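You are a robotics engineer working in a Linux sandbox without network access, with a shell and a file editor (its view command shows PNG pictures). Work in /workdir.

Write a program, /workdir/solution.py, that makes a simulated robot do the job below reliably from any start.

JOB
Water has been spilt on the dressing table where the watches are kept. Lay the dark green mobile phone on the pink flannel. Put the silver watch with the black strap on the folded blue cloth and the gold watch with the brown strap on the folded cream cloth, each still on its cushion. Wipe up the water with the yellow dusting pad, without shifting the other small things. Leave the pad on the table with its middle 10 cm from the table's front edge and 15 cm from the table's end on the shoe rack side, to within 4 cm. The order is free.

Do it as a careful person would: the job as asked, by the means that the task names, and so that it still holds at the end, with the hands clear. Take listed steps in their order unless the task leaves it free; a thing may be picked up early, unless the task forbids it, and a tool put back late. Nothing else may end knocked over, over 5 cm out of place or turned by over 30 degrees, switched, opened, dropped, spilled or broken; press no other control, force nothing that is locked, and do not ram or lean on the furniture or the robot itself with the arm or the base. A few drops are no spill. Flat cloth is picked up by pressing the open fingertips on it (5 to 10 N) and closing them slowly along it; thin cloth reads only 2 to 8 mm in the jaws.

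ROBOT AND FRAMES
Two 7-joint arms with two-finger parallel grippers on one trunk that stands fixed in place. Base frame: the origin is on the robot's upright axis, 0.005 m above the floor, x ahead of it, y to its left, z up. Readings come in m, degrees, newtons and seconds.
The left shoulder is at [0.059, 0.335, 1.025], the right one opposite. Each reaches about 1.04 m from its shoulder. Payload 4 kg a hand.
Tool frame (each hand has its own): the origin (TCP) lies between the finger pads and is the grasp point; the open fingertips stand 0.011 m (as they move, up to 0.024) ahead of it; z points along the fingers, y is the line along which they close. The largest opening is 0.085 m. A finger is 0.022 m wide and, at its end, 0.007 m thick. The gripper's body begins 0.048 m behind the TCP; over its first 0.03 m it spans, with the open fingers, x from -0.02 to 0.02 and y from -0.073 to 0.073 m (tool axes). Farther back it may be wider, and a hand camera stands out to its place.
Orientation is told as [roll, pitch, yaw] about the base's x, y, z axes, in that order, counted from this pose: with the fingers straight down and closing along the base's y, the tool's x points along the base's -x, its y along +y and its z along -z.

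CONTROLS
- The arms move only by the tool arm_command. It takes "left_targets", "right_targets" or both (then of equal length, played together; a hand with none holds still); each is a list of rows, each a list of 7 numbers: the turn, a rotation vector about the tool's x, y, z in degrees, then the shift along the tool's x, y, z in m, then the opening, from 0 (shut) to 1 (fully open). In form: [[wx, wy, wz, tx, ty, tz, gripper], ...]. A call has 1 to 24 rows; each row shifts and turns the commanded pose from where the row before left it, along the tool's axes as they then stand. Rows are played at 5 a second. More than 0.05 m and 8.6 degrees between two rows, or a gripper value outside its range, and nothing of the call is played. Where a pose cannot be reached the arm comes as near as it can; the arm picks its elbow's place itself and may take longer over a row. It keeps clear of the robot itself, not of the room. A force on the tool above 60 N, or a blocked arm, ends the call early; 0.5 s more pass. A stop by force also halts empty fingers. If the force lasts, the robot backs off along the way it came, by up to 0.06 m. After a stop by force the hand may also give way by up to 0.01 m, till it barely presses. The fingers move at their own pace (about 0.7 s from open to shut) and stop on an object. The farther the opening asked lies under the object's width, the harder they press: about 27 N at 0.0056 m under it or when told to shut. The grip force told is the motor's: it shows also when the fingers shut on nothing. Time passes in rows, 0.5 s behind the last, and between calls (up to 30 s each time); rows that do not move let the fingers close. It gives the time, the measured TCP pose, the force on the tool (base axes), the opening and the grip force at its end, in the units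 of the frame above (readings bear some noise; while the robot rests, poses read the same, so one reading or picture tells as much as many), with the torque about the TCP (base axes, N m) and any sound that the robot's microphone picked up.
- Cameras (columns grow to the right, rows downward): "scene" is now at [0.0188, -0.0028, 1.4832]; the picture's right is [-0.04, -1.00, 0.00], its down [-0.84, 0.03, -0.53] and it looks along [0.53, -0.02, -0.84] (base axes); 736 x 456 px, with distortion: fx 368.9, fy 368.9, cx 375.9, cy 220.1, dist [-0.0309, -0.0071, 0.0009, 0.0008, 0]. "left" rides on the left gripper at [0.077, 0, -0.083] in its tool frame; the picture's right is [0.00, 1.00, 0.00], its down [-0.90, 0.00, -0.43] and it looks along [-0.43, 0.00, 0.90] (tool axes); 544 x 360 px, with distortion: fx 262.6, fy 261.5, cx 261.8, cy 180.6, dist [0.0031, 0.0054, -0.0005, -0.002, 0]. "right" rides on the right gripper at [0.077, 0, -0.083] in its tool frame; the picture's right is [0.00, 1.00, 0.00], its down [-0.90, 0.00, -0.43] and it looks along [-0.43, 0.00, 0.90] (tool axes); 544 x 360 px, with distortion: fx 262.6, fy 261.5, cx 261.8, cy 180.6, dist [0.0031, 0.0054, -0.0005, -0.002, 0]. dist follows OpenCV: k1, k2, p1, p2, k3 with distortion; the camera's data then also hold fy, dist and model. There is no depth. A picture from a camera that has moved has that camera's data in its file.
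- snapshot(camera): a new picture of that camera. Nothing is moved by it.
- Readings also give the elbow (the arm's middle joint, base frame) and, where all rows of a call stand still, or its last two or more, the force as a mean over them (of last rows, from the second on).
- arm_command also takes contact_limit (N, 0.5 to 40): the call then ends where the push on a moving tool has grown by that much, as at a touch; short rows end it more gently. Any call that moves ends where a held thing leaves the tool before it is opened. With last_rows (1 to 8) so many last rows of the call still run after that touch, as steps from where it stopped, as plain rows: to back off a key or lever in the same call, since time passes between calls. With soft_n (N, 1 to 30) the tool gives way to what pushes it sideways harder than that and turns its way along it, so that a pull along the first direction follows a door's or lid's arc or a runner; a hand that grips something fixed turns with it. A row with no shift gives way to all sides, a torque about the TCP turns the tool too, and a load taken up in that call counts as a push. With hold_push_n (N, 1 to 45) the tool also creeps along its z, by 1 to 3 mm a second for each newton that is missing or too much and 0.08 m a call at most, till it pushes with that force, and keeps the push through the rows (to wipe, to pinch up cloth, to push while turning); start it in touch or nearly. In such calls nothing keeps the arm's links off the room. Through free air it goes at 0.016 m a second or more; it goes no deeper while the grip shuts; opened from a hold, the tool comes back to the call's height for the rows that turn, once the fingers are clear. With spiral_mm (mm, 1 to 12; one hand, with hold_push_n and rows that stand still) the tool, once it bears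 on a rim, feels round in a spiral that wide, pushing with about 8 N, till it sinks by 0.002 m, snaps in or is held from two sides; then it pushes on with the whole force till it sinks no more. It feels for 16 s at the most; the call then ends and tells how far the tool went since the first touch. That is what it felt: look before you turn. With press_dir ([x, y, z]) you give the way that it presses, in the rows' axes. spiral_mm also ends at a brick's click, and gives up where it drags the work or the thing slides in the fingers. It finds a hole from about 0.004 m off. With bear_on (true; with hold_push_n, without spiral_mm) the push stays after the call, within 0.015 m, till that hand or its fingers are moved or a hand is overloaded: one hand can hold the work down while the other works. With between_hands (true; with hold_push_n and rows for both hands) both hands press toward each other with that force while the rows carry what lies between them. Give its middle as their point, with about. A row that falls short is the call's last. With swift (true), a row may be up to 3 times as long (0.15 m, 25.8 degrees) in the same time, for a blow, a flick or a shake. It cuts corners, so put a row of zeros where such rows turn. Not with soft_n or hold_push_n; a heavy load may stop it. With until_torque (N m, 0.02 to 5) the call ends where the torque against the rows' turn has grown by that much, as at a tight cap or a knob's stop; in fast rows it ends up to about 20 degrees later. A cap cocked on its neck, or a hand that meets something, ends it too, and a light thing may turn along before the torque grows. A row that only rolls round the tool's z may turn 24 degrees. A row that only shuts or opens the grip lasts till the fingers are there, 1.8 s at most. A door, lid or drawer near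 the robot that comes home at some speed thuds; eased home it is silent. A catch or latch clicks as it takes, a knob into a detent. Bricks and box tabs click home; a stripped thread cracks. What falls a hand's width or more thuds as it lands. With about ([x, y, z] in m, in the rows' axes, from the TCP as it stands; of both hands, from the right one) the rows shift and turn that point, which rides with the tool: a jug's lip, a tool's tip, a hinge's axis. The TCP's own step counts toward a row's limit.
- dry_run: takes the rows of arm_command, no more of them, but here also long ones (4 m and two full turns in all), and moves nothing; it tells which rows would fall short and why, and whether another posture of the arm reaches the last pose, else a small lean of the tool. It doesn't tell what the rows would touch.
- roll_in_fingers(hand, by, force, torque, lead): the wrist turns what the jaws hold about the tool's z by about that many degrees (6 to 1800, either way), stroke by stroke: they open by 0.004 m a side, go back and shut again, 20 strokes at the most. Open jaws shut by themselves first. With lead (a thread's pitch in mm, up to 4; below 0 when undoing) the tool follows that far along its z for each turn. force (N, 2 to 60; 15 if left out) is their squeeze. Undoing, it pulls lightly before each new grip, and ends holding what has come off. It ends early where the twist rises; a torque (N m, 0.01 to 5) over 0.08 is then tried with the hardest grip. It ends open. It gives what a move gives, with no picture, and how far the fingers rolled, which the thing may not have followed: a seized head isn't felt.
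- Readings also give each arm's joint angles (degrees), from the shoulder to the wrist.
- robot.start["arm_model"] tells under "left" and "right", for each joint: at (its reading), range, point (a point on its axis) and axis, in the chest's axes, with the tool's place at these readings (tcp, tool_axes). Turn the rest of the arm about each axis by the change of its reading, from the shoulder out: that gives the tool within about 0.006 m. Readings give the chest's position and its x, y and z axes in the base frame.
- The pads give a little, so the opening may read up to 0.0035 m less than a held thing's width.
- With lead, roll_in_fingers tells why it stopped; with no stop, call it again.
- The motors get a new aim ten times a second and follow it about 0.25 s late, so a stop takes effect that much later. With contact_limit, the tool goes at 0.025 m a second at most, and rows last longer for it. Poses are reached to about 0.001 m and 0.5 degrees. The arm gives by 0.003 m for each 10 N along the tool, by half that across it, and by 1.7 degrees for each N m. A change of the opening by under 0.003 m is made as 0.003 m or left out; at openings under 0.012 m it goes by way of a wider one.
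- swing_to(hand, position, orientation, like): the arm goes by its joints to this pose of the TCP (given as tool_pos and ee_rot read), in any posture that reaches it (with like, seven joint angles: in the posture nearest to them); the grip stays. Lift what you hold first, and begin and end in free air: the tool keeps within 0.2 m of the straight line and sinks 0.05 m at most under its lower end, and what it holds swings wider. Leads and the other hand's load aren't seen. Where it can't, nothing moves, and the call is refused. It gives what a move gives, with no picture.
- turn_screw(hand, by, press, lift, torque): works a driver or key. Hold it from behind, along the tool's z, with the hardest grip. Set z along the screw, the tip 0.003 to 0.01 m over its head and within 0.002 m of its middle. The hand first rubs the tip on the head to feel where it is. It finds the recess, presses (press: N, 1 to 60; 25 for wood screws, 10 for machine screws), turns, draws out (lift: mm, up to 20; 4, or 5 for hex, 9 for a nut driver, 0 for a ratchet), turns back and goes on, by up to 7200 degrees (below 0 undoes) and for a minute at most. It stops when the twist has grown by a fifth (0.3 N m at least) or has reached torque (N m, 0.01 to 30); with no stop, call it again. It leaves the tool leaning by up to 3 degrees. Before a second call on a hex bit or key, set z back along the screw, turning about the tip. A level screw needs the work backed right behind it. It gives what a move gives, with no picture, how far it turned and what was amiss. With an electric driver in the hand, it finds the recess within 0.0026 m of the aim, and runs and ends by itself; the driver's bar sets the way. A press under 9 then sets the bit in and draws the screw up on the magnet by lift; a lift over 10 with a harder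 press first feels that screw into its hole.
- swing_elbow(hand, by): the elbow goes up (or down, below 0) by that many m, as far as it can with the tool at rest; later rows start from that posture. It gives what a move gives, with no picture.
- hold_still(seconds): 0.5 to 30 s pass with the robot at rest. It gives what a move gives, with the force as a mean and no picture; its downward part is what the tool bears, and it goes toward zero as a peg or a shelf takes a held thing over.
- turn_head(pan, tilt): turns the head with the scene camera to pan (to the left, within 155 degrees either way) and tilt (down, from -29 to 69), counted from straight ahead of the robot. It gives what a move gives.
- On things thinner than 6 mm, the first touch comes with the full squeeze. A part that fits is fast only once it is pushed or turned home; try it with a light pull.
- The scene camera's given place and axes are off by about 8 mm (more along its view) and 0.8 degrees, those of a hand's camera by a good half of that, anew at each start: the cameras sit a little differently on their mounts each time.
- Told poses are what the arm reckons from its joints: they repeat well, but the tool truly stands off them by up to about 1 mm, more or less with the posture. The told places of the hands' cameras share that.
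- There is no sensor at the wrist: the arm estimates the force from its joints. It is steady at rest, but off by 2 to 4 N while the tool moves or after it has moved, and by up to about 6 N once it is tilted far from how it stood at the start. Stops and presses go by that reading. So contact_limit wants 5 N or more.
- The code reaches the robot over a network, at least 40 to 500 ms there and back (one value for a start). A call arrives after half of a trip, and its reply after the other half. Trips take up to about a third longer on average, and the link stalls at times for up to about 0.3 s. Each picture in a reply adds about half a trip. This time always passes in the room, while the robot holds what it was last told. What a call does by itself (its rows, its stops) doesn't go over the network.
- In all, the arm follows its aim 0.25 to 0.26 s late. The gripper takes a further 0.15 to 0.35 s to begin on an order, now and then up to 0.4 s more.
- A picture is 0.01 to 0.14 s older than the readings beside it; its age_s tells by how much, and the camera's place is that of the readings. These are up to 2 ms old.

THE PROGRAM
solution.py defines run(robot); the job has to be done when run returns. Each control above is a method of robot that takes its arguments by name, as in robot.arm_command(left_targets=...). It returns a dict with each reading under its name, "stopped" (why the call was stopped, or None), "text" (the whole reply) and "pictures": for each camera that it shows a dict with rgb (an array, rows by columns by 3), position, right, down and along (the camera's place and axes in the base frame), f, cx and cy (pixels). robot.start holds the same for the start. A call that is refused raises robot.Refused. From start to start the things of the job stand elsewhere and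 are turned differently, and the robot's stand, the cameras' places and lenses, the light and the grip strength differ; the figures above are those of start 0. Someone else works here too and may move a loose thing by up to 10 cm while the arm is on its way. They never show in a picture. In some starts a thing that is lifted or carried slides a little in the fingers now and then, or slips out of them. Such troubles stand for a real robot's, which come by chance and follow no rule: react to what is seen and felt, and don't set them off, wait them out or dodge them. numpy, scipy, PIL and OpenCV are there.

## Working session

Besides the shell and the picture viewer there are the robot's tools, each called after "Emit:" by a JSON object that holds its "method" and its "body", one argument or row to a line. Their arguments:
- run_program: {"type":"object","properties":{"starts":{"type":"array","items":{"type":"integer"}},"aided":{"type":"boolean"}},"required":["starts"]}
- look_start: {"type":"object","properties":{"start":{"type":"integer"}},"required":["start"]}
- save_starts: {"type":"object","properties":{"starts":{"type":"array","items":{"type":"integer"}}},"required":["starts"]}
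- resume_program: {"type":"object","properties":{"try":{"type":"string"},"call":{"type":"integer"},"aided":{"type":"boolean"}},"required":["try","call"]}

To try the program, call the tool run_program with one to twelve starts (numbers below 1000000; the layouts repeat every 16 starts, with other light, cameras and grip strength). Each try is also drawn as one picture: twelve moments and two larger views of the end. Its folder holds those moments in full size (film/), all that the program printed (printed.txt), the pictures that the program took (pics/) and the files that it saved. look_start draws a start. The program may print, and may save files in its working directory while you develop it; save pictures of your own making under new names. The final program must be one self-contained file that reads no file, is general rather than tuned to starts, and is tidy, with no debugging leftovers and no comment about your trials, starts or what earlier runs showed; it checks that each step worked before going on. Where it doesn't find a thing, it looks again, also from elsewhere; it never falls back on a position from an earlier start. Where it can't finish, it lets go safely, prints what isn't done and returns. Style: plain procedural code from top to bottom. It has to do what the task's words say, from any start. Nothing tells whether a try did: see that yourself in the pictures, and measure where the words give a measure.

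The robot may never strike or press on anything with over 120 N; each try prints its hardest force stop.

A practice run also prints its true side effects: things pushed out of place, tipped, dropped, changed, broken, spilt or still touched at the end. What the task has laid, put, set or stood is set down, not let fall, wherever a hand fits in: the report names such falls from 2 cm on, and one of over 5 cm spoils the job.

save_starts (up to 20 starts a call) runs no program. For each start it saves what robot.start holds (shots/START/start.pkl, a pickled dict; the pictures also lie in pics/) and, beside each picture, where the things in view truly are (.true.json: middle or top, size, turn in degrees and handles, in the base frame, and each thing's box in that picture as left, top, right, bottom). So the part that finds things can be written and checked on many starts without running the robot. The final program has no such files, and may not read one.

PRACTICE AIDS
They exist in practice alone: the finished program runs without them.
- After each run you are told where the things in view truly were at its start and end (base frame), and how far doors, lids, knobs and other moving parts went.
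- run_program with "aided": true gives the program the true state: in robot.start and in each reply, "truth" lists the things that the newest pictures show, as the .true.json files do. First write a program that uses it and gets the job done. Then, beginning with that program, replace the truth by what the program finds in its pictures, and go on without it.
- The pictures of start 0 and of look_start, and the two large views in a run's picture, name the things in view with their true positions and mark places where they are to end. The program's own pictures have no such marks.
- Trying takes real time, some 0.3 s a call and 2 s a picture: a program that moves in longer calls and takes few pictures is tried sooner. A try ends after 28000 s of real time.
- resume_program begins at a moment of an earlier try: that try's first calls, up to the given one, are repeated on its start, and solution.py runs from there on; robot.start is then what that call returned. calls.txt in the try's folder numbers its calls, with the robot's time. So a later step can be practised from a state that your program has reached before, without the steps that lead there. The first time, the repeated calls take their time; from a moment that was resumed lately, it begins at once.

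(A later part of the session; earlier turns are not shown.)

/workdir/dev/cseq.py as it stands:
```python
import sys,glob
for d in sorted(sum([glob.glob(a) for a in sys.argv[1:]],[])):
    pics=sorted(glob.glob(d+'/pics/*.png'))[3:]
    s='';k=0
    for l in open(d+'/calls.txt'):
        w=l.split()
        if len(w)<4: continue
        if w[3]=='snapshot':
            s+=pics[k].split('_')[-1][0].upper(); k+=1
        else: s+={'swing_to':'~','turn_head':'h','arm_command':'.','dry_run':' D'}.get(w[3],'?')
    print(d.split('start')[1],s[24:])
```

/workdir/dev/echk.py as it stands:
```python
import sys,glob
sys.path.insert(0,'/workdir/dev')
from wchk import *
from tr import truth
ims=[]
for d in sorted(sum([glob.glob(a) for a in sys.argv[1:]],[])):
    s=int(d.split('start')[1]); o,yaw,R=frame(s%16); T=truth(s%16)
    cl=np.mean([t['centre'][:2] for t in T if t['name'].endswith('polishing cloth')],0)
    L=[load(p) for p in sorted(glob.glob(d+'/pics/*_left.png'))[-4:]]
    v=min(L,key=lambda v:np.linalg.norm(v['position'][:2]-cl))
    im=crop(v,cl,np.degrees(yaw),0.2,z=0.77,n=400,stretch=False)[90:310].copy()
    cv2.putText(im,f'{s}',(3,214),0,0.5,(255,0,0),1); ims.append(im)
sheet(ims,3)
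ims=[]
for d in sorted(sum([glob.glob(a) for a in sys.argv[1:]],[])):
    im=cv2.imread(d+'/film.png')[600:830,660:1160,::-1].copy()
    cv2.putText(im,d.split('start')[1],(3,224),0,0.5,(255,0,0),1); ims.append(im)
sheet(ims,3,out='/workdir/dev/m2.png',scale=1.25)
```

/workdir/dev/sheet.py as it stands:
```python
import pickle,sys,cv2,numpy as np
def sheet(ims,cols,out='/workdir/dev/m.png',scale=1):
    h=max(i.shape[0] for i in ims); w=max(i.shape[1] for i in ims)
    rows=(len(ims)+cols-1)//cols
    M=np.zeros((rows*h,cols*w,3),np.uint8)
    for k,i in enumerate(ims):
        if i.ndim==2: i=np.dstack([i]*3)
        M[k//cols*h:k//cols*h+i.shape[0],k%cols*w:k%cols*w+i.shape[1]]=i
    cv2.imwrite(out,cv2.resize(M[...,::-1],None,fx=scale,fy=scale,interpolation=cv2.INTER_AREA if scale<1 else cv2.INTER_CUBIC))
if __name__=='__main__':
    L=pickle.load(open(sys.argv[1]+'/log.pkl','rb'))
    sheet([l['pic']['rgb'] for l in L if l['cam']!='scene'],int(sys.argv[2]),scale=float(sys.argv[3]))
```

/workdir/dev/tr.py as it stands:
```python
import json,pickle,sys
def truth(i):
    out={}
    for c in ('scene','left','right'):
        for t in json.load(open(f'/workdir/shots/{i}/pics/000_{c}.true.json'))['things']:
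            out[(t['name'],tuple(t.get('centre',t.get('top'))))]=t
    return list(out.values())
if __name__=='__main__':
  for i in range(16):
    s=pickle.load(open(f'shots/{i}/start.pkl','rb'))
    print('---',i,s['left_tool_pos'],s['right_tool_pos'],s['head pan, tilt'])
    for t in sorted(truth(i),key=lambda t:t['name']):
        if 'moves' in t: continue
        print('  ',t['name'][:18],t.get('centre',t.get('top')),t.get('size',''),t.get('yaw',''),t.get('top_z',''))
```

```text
truly, parts that move: ultrasonic cleaner start button slides from 0 (shut) to 4 (open) mm: -0 at the start, -0 to -0 on the way, -0 at the end; musical jewel box crank turns from 0 (shut) to 360 (open) degrees: 0 at the start, 0 to 0 on the way, 0 at the end; ultrasonic cleaner lid turns from 0 (shut) to 100 (open) degrees: -0 at the start, -0 to -0 on the way, -0 at the end; musical jewel box lid turns from 0 (shut) to 100 (open) degrees: -0 at the start, -0 to -0 on the way, -0 at the end; watch winder power switch slides from 0 (shut) to 28 (open) mm: 0 at the start, 0 to 0 on the way, 0 at the end; right dressing chest jewellery drawer slides from 0 (shut) to 360 (open) mm: 0 at the start, 0 to 0 on the way, 0 at the end; nail lamp start button slides from 0 (shut) to 4 (open) mm: -0 at the start, -0 to -0 on the way, -0 at the end; watch winder cup turns from 0 (shut) to 360 (open) degrees: -0 at the start, -0 to -0 on the way, -0 at the end

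start 80008: the program ran to its end; ended at 386 s after 143 calls; force stops 0; side effects: none; picture: runs/018_start80008/film.png
truly, at the start (base frame, m): mobile phone middle [0.776, -0.044, 0.756], turned 89.0 degrees; make-up flannel middle [0.853, -0.426, 0.754], its own corners [[0.759, -0.503, 0.754], [0.925, -0.52, 0.754], [0.944, -0.353, 0.754], [0.778, -0.336, 0.754]], 100% lying open; automatic watch on its cushion middle [0.84, 0.188, 0.771], turned -177.0 degrees; polishing cloth middle [0.613, 0.256, 0.757], turned -1.0 degrees; automatic watch on its cushion middle [0.62, 0.124, 0.771], turned 151.0 degrees; polishing cloth middle [0.616, 0.446, 0.757], turned -1.0 degrees; dusting pad middle [0.593, -0.274, 0.766]; dressing table top [0.803, 0.533, 0.751], turned -1.0 degrees; make-up sponge middle [0.595, -0.147, 0.77]; ultrasonic cleaner start button middle [0.75, 0.293, 0.844], slid to -0.0 (shut 0.0, open 0.004); musical jewel box crank middle [0.783, -0.263, 0.787], turned to 0.0 degrees (shut 0.0, open 360.0); watch winder power switch middle [0.828, 0.086, 0.799], slid to 0.0 (shut 0.0, open 0.028); musical jewel box lid middle [0.865, -0.199, 0.842], turned to -0.0 degrees (shut 0.0, open 100.0); ultrasonic cleaner middle [0.821, 0.352, 0.796], turned -91.0 degrees; ultrasonic cleaner lid middle [0.843, 0.352, 0.845], turned to -0.0 degrees (shut 0.0, open 100.0); musical jewel box middle [0.874, -0.199, 0.796], turned -91.0 degrees
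truly, at the end (base frame, m): mobile phone middle [0.849, -0.422, 0.761], turned 80.0 degrees; make-up flannel middle [0.853, -0.426, 0.754], its own corners [[0.759, -0.503, 0.754], [0.925, -0.52, 0.754], [0.944, -0.353, 0.754], [0.778, -0.336, 0.754]], 100% lying open; automatic watch on its cushion middle [0.614, 0.257, 0.783], turned -155.0 degrees; polishing cloth middle [0.612, 0.256, 0.757], turned -1.0 degrees; automatic watch on its cushion middle [0.621, 0.449, 0.783], turned 150.0 degrees; polishing cloth middle [0.616, 0.446, 0.757], turned -1.0 degrees; dusting pad middle [0.602, -0.411, 0.766]; dressing table top [0.803, 0.533, 0.751], turned -1.0 degrees; stand of gel nail tips middle [0.659, 0.61, 0.761], turned -91.0 degrees; ultrasonic cleaner start button middle [0.75, 0.293, 0.844], slid to -0.0 (shut 0.0, open 0.004)
truly, parts that move: ultrasonic cleaner start button slides from 0 (shut) to 4 (open) mm: -0 at the start, -0 to -0 on the way, -0 at the end; musical jewel box crank turns from 0 (shut) to 360 (open) degrees: 0 at the start, 0 to 0 on the way, 0 at the end; watch winder power switch slides from 0 (shut) to 28 (open) mm: 0 at the start, 0 to 0 on the way, 0 at the end; musical jewel box lid turns from 0 (shut) to 100 (open) degrees: -0 at the start, -0 to -0 on the way, -0 at the end; ultrasonic cleaner lid turns from 0 (shut) to 100 (open) degrees: -0 at the start, -0 to -0 on the way, -0 at the end; watch winder cup turns from 0 (shut) to 360 (open) degrees: -0 at the start, -0 to -0 on the way, -0 at the end; nail lamp start button slides from 0 (shut) to 4 (open) mm: -0 at the start, -0 to -0 on the way, -0 at the end; right dressing chest jewellery drawer slides from 0 (shut) to 360 (open) mm: 0 at the start, 0 to 0 on the way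, 0 at the end

start 90009: the program ran to its end; ended at 369 s after 147 calls; force stops 0; side effects: none; picture: runs/018_start90009/film.png
truly, at the start (base frame, m): mobile phone middle [0.736, -0.049, 0.772], turned 4.0 degrees; make-up flannel middle [0.87, -0.388, 0.771], its own corners [[0.783, -0.472, 0.771], [0.949, -0.476, 0.771], [0.955, -0.309, 0.771], [0.788, -0.305, 0.771]], 100% lying open; automatic watch on its cushion middle [0.837, -0.011, 0.787], turned -63.0 degrees; polishing cloth middle [0.553, 0.231, 0.774], turned -92.0 degrees; automatic watch on its cushion middle [0.59, 0.109, 0.787], turned 95.0 degrees; polishing cloth middle [0.523, 0.418, 0.774], turned -176.0 degrees; dusting pad middle [0.599, -0.258, 0.783]; dressing table top [0.743, 0.563, 0.768], turned 4.0 degrees; make-up sponge middle [0.59, -0.131, 0.786]; musical jewel box crank middle [0.787, -0.232, 0.804], turned to 0.0 degrees (shut 0.0, open 360.0); ultrasonic cleaner start button middle [0.71, 0.32, 0.86], slid to -0.0 (shut 0.0, open 0.004); musical jewel box lid middle [0.864, -0.161, 0.859], turned to -0.0 degrees (shut 0.0, open 100.0); musical jewel box middle [0.873, -0.16, 0.813], turned -86.0 degrees; right dressing chest jewellery drawer middle [0.741, -0.299, 0.617], slid to 0.0 (shut 0.0, open 0.36)
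truly, at the end (base frame, m): mobile phone middle [0.875, -0.394, 0.777], turned -90.0 degrees; make-up flannel middle [0.87, -0.388, 0.771], its own corners [[0.783, -0.472, 0.771], [0.949, -0.476, 0.771], [0.955, -0.309, 0.771], [0.788, -0.305, 0.771]], 100% lying open; automatic watch on its cushion middle [0.559, 0.236, 0.799], turned -130.0 degrees; polishing cloth middle [0.553, 0.231, 0.774], turned -91.0 degrees; automatic watch on its cushion middle [0.527, 0.417, 0.799], turned 135.0 degrees; polishing cloth middle [0.523, 0.418, 0.774], turned -176.0 degrees; dusting pad middle [0.619, -0.393, 0.783]; dressing table top [0.743, 0.563, 0.768], turned 4.0 degrees; stand of gel nail tips middle [0.593, 0.629, 0.778], turned -86.0 degrees; ultrasonic cleaner start button middle [0.71, 0.32, 0.86], slid to -0.0 (shut 0.0, open 0.004); ultrasonic cleaner lid middle [0.798, 0.386, 0.862], turned to -0.0 degrees (shut 0.0, open 100.0); ultrasonic cleaner middle [0.775, 0.385, 0.813], turned -86.0 degrees; nail lamp start button middle [0.793, 0.636, 0.872], slid to -0.0 (shut 0.0, open 0.004); stand of gel nail tips middle [0.585, 0.753, 0.778], turned -86.0 degrees
truly, parts that move: musical jewel box crank turns from 0 (shut) to 360 (open) degrees: 0 at the start, 0 to 0 on the way, 0 at the end; ultrasonic cleaner start button slides from 0 (shut) to 4 (open) mm: -0 at the start, -0 to -0 on the way, -0 at the end; musical jewel box lid turns from 0 (shut) to 100 (open) degrees: -0 at the start, -0 to -0 on the way, -0 at the end; right dressing chest jewellery drawer slides from 0 (shut) to 360 (open) mm: 0 at the start, 0 to 0 on the way, 0 at the end; ultrasonic cleaner lid turns from 0 (shut) to 100 (open) degrees: -0 at the start, -0 to -0 on the way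, -0 at the end; nail lamp start button slides from 0 (shut) to 4 (open) mm: -0 at the start, -0 to -0 on the way, -0 at the end; watch winder power switch slides from 0 (shut) to 28 (open) mm: 0 at the start, 0 to 0 on the way, 0 at the end; watch winder cup turns from 0 (shut) to 360 (open) degrees: -0 at the start, -0 to -0 on the way, -0 at the end
```

```bash
cd /workdir && cat runs/018_*/printed.txt; python3 dev/cseq.py 'runs/018_*'; python3 dev/wchk.py 'runs/018_*' && cp dev/m.png dev/w.png && python3 dev/echk.py 'runs/018_*'
```

```text
1610 ~.L D..L.L....L....L.L D..L.L...L....L.~.R D..R.R..............R.~.L.~.R.R D..R.R....R....R.~.L.L.L.L.~.R.R.~S
1627 ~.L D..L.L...~.R.~ D..L.L....L....L.L D..L.L...L....L.~.R D.R D..R.R.......R.R D..R.R....R....R.~.L.L.L.L.~.R.R.~S.R D..R.R..............R.~.L.L.L.L.L.~.R.R.~S
1644 ~.L D..L.L....L....L.L D..L.L...L....L.~.R D..R.R..............R.~.L.~.R.R..R.R....R D..R.R....R....R.~.L.L.L.L.~.R.R.~S
1661 ~.L D..L.L....L....L.L D..L.L...L....L.~.R D..R.R..............R.~.L.~.R.R D..R.R....R....R.~.L.L.L.L.~.R.R.~S
20010 ~.L D..L.L....L....L.L D..L.L...L....L.~.R D..R.R..............R.~.L.~.R.R D..R.R....R....R.~.L.L.L.L.~.R.R.~S
30011 ~.L D..L.L......L D..L.L....L....L.L D..L.L...L....L.~.R D.R D..R.R.......R.R D..R.R...R D..R.R.....R....R.~.L.L.L.L.~.R.R.~S.R D..R.R..............R.~.L.L.L.L.L.~.R.R.~S
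40012 ~.L D..L.L....L....L.L D..L.L...L....L.~.R D..R.R..............R.~.L.~.R.R..R.R....R D..R.R....R....R.~.L.L.L.L.~.R.R.~S
50013 ~.L D..L.L....L....L.L D..L.L...L....L.~.R D..R.R..............R.~.L.~.R.R D..R.R....R....R.~.L.L.L.L.~.R.R.~S
60002 ~.L D..L.L.....L....L.L D..L.L...L....L.~.R D..R.R..............R.~.L.~.R.R D..R.R....R....R.~.L.L.L.L.~.R.R.~S
70006 ~.L D..L.L....L....L.L D..L.L......L D..L.L...L....L.~.R D.R D..R.R.......R.R..R.R....R D..R.R....R....R.~.L.L.L.L.~.R.R.~S.R D..R.R..............R.~.L.L.L.L.L.~.R.R.~S
80008 ~.L D..L.L...L.L D..L.L....L....L.L D..L.L...L....L.~.R D..R.R..............R.~.L.~.R.R D..R.R.....R....R.~.L.L.L.L.~.R.R.~S
90009 ~.L D..L.L....L....L.L D...L.L....L....L.~.R D..R.R..............R.~.L.~.R.R..R.R....~.L.~ D..R.R.....R....R.~.L.L.L.L.~.R.R.~S
```

View /workdir/dev/w.png

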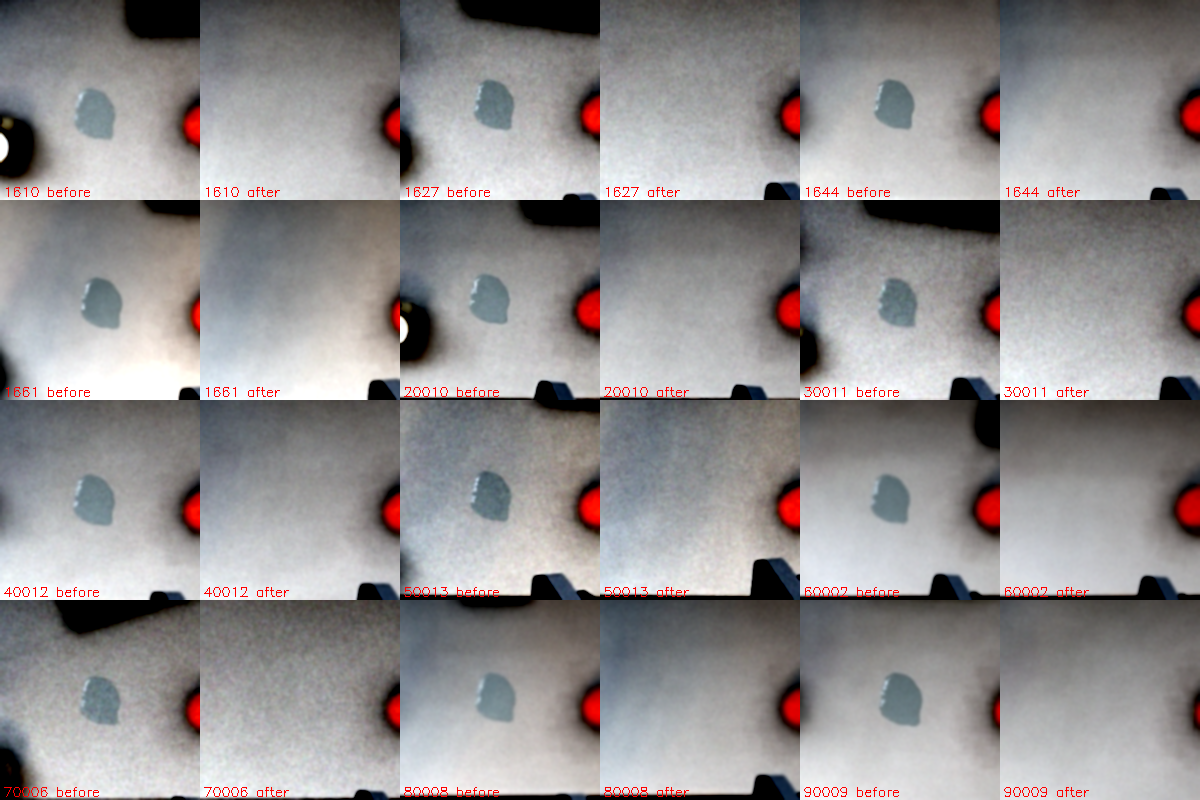

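View /workdir/dev/m.png

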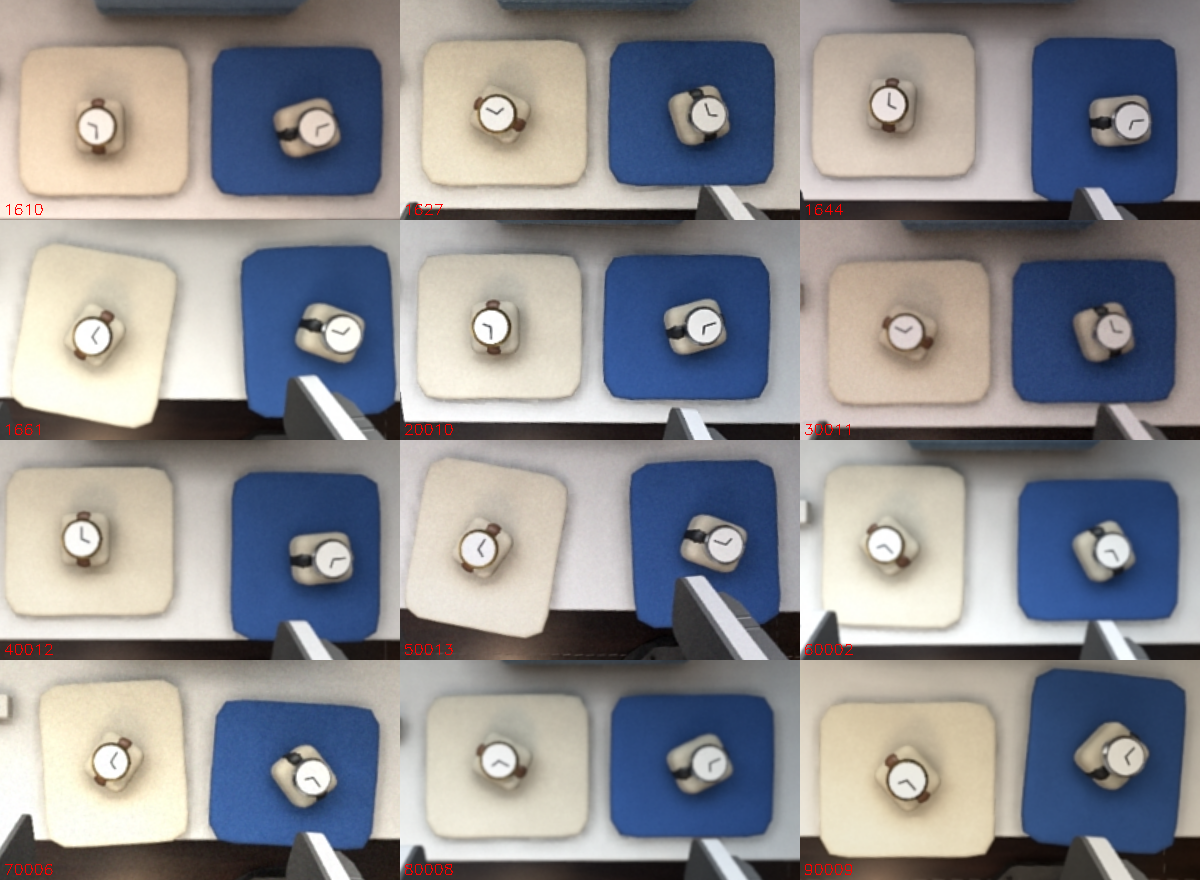

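View /workdir/dev/m2.png

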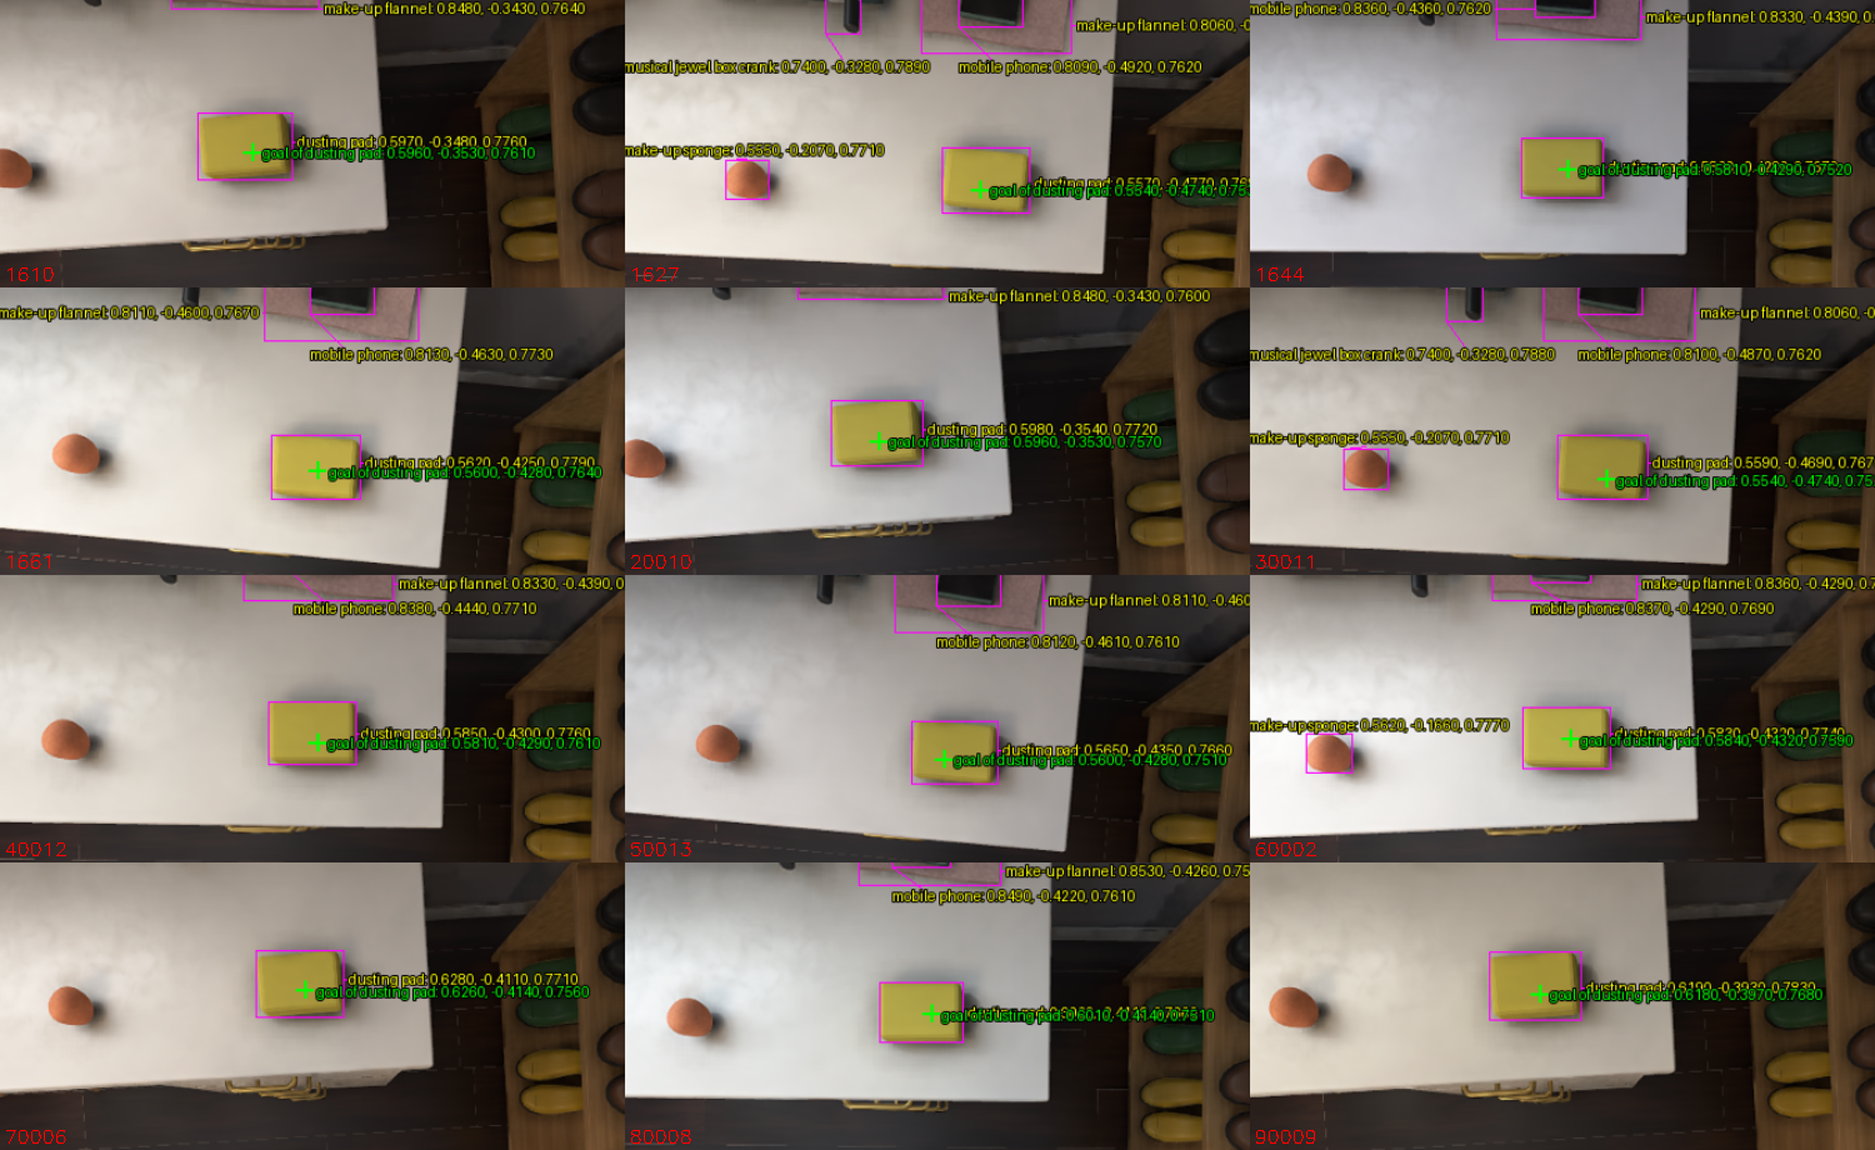

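```bash
cd /workdir && python3 - <<'EOF'
import sys,glob
sys.path.insert(0,'dev')
from sheet import sheet
import cv2
ims=[]
for s,a,n in ((30011,7,5),(70006,12,5),(1627,7,5),(80008,7,5),(30011,25,5)):
    pics=sorted(glob.glob(f'runs/018_start{s}/pics/*.png'))[3:]
    for p in pics[a:a+n]:
        im=cv2.resize(cv2.imread(p)[...,::-1],(544,360)).copy()
        cv2.putText(im,f'{s} '+p.split('/')[-1],(3,20),0,0.7,(255,0,0),2); ims.append(im)
sheet(ims,5,scale=0.62)
for s,a,b in ((30011,30,41),(70006,48,60),(1627,30,39),(80008,30,39)):
    print(s,' | '.join(l.strip().replace('arm_command','a') for l in open(f'runs/018_start{s}/calls.txt').readlines()[a:b]))
EOF
md5sum solution.py runs/018_start90009/solution.py runs/017_start1600/solution.py; grep -nE "open\(|truth|DEV|imwrite|pickle|print\(" solution.py
```

```text
30011 31 79.4 s snapshot | 32 83.2 s a | 33 83.4 s snapshot | 34 87.4 s a | 35 89.2 s a | 36 91.4 s a | 37 93.2 s a | 38 94.8 s a | 39 99.2 s a | 40 99.3 s snapshot | 41 101.9 s dry_run
70006 49 116.8 s snapshot | 50 120.8 s a | 51 120.8 s snapshot | 52 124.8 s a | 53 126.6 s a | 54 128.4 s a | 55 130.2 s a | 56 131.7 s a | 57 135.1 s a | 58 135.2 s snapshot | 59 137.4 s dry_run | 60 140.8 s a
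1627 31 82.8 s snapshot | 32 86.7 s a | 33 86.8 s snapshot | 34 89.2 s a | 35 90.8 s a | 36 95.2 s a | 37 96.5 s swing_to | 38 102.0 s a | 39 102.1 s snapshot
80008 31 90.6 s snapshot | 32 94.9 s a | 33 95.3 s snapshot | 34 97.9 s a | 35 99.8 s a | 36 103.7 s a | 37 104.1 s snapshot | 38 107.0 s a | 39 107.4 s snapshot
12a16dd7bcfe416c7f61f908a6b2c4f5  solution.py
12a16dd7bcfe416c7f61f908a6b2c4f5  runs/018_start90009/solution.py
12a16dd7bcfe416c7f61f908a6b2c4f5  runs/017_start1600/solution.py
1181:        print("Refused while", STEPS[step] + ":", refusal)
1199:        print("Not done:", STEPS[step])
```

View /workdir/dev/m.png

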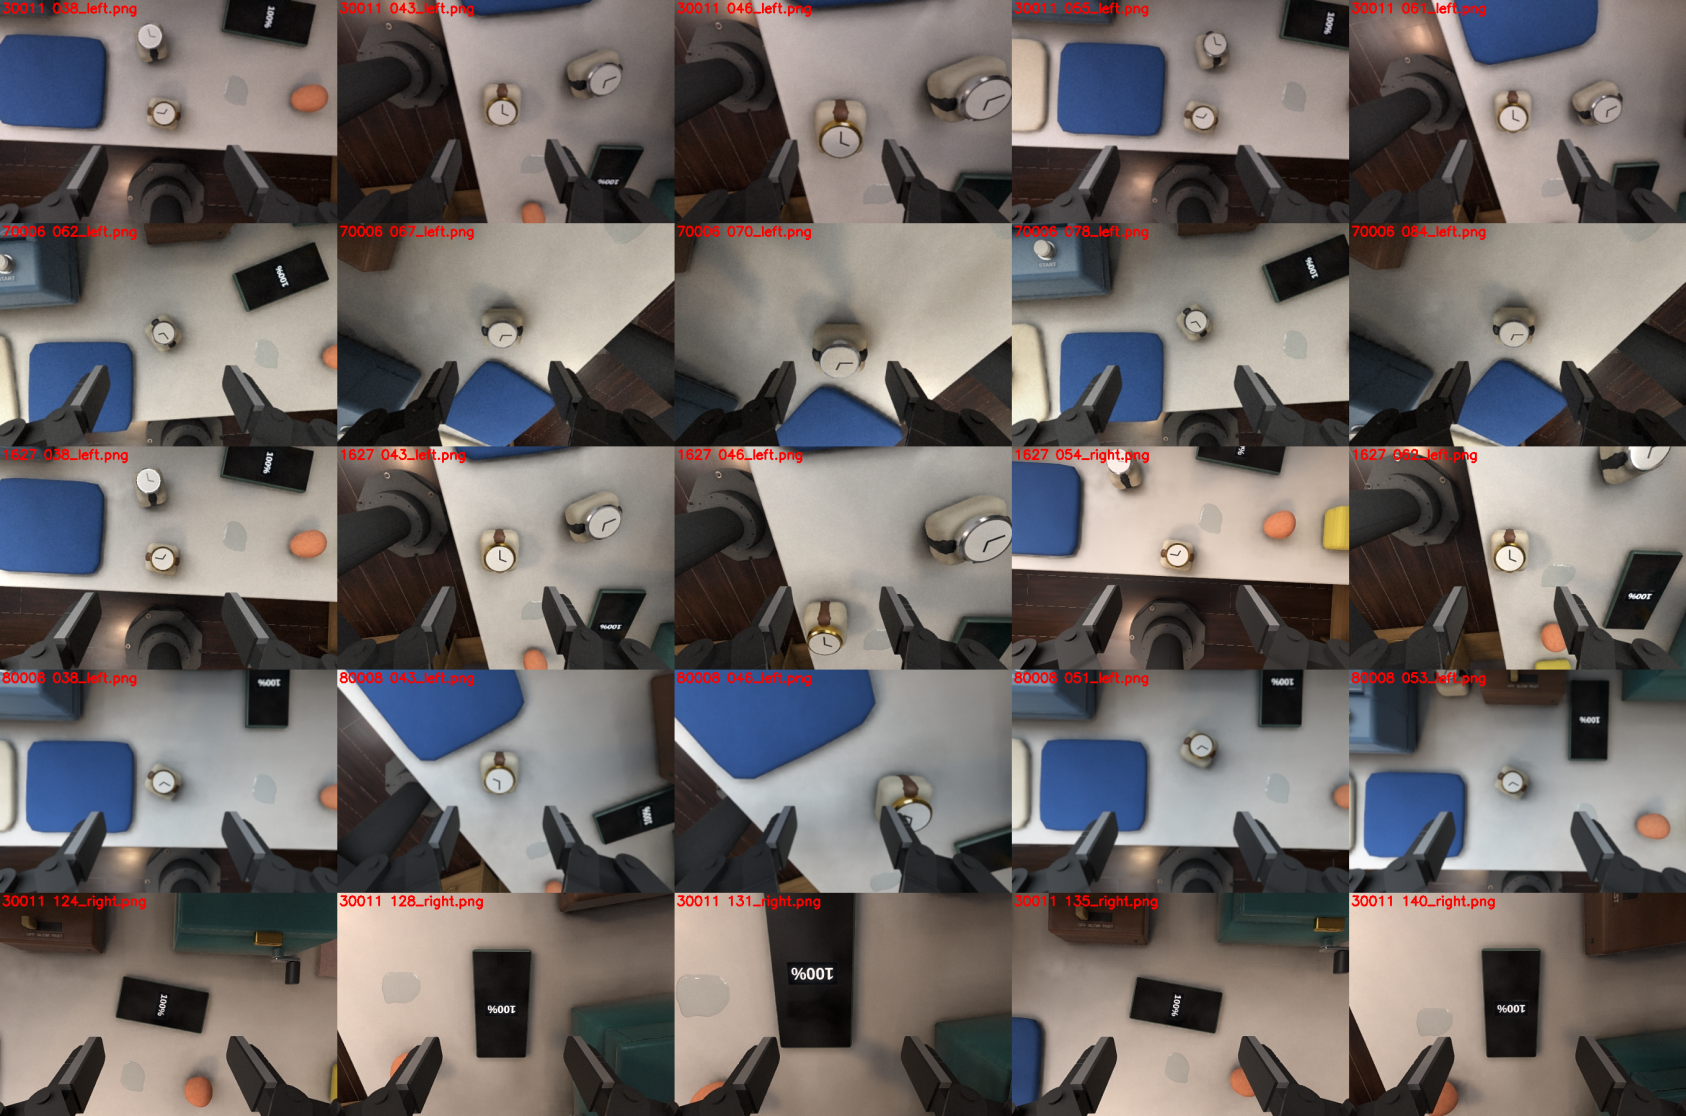

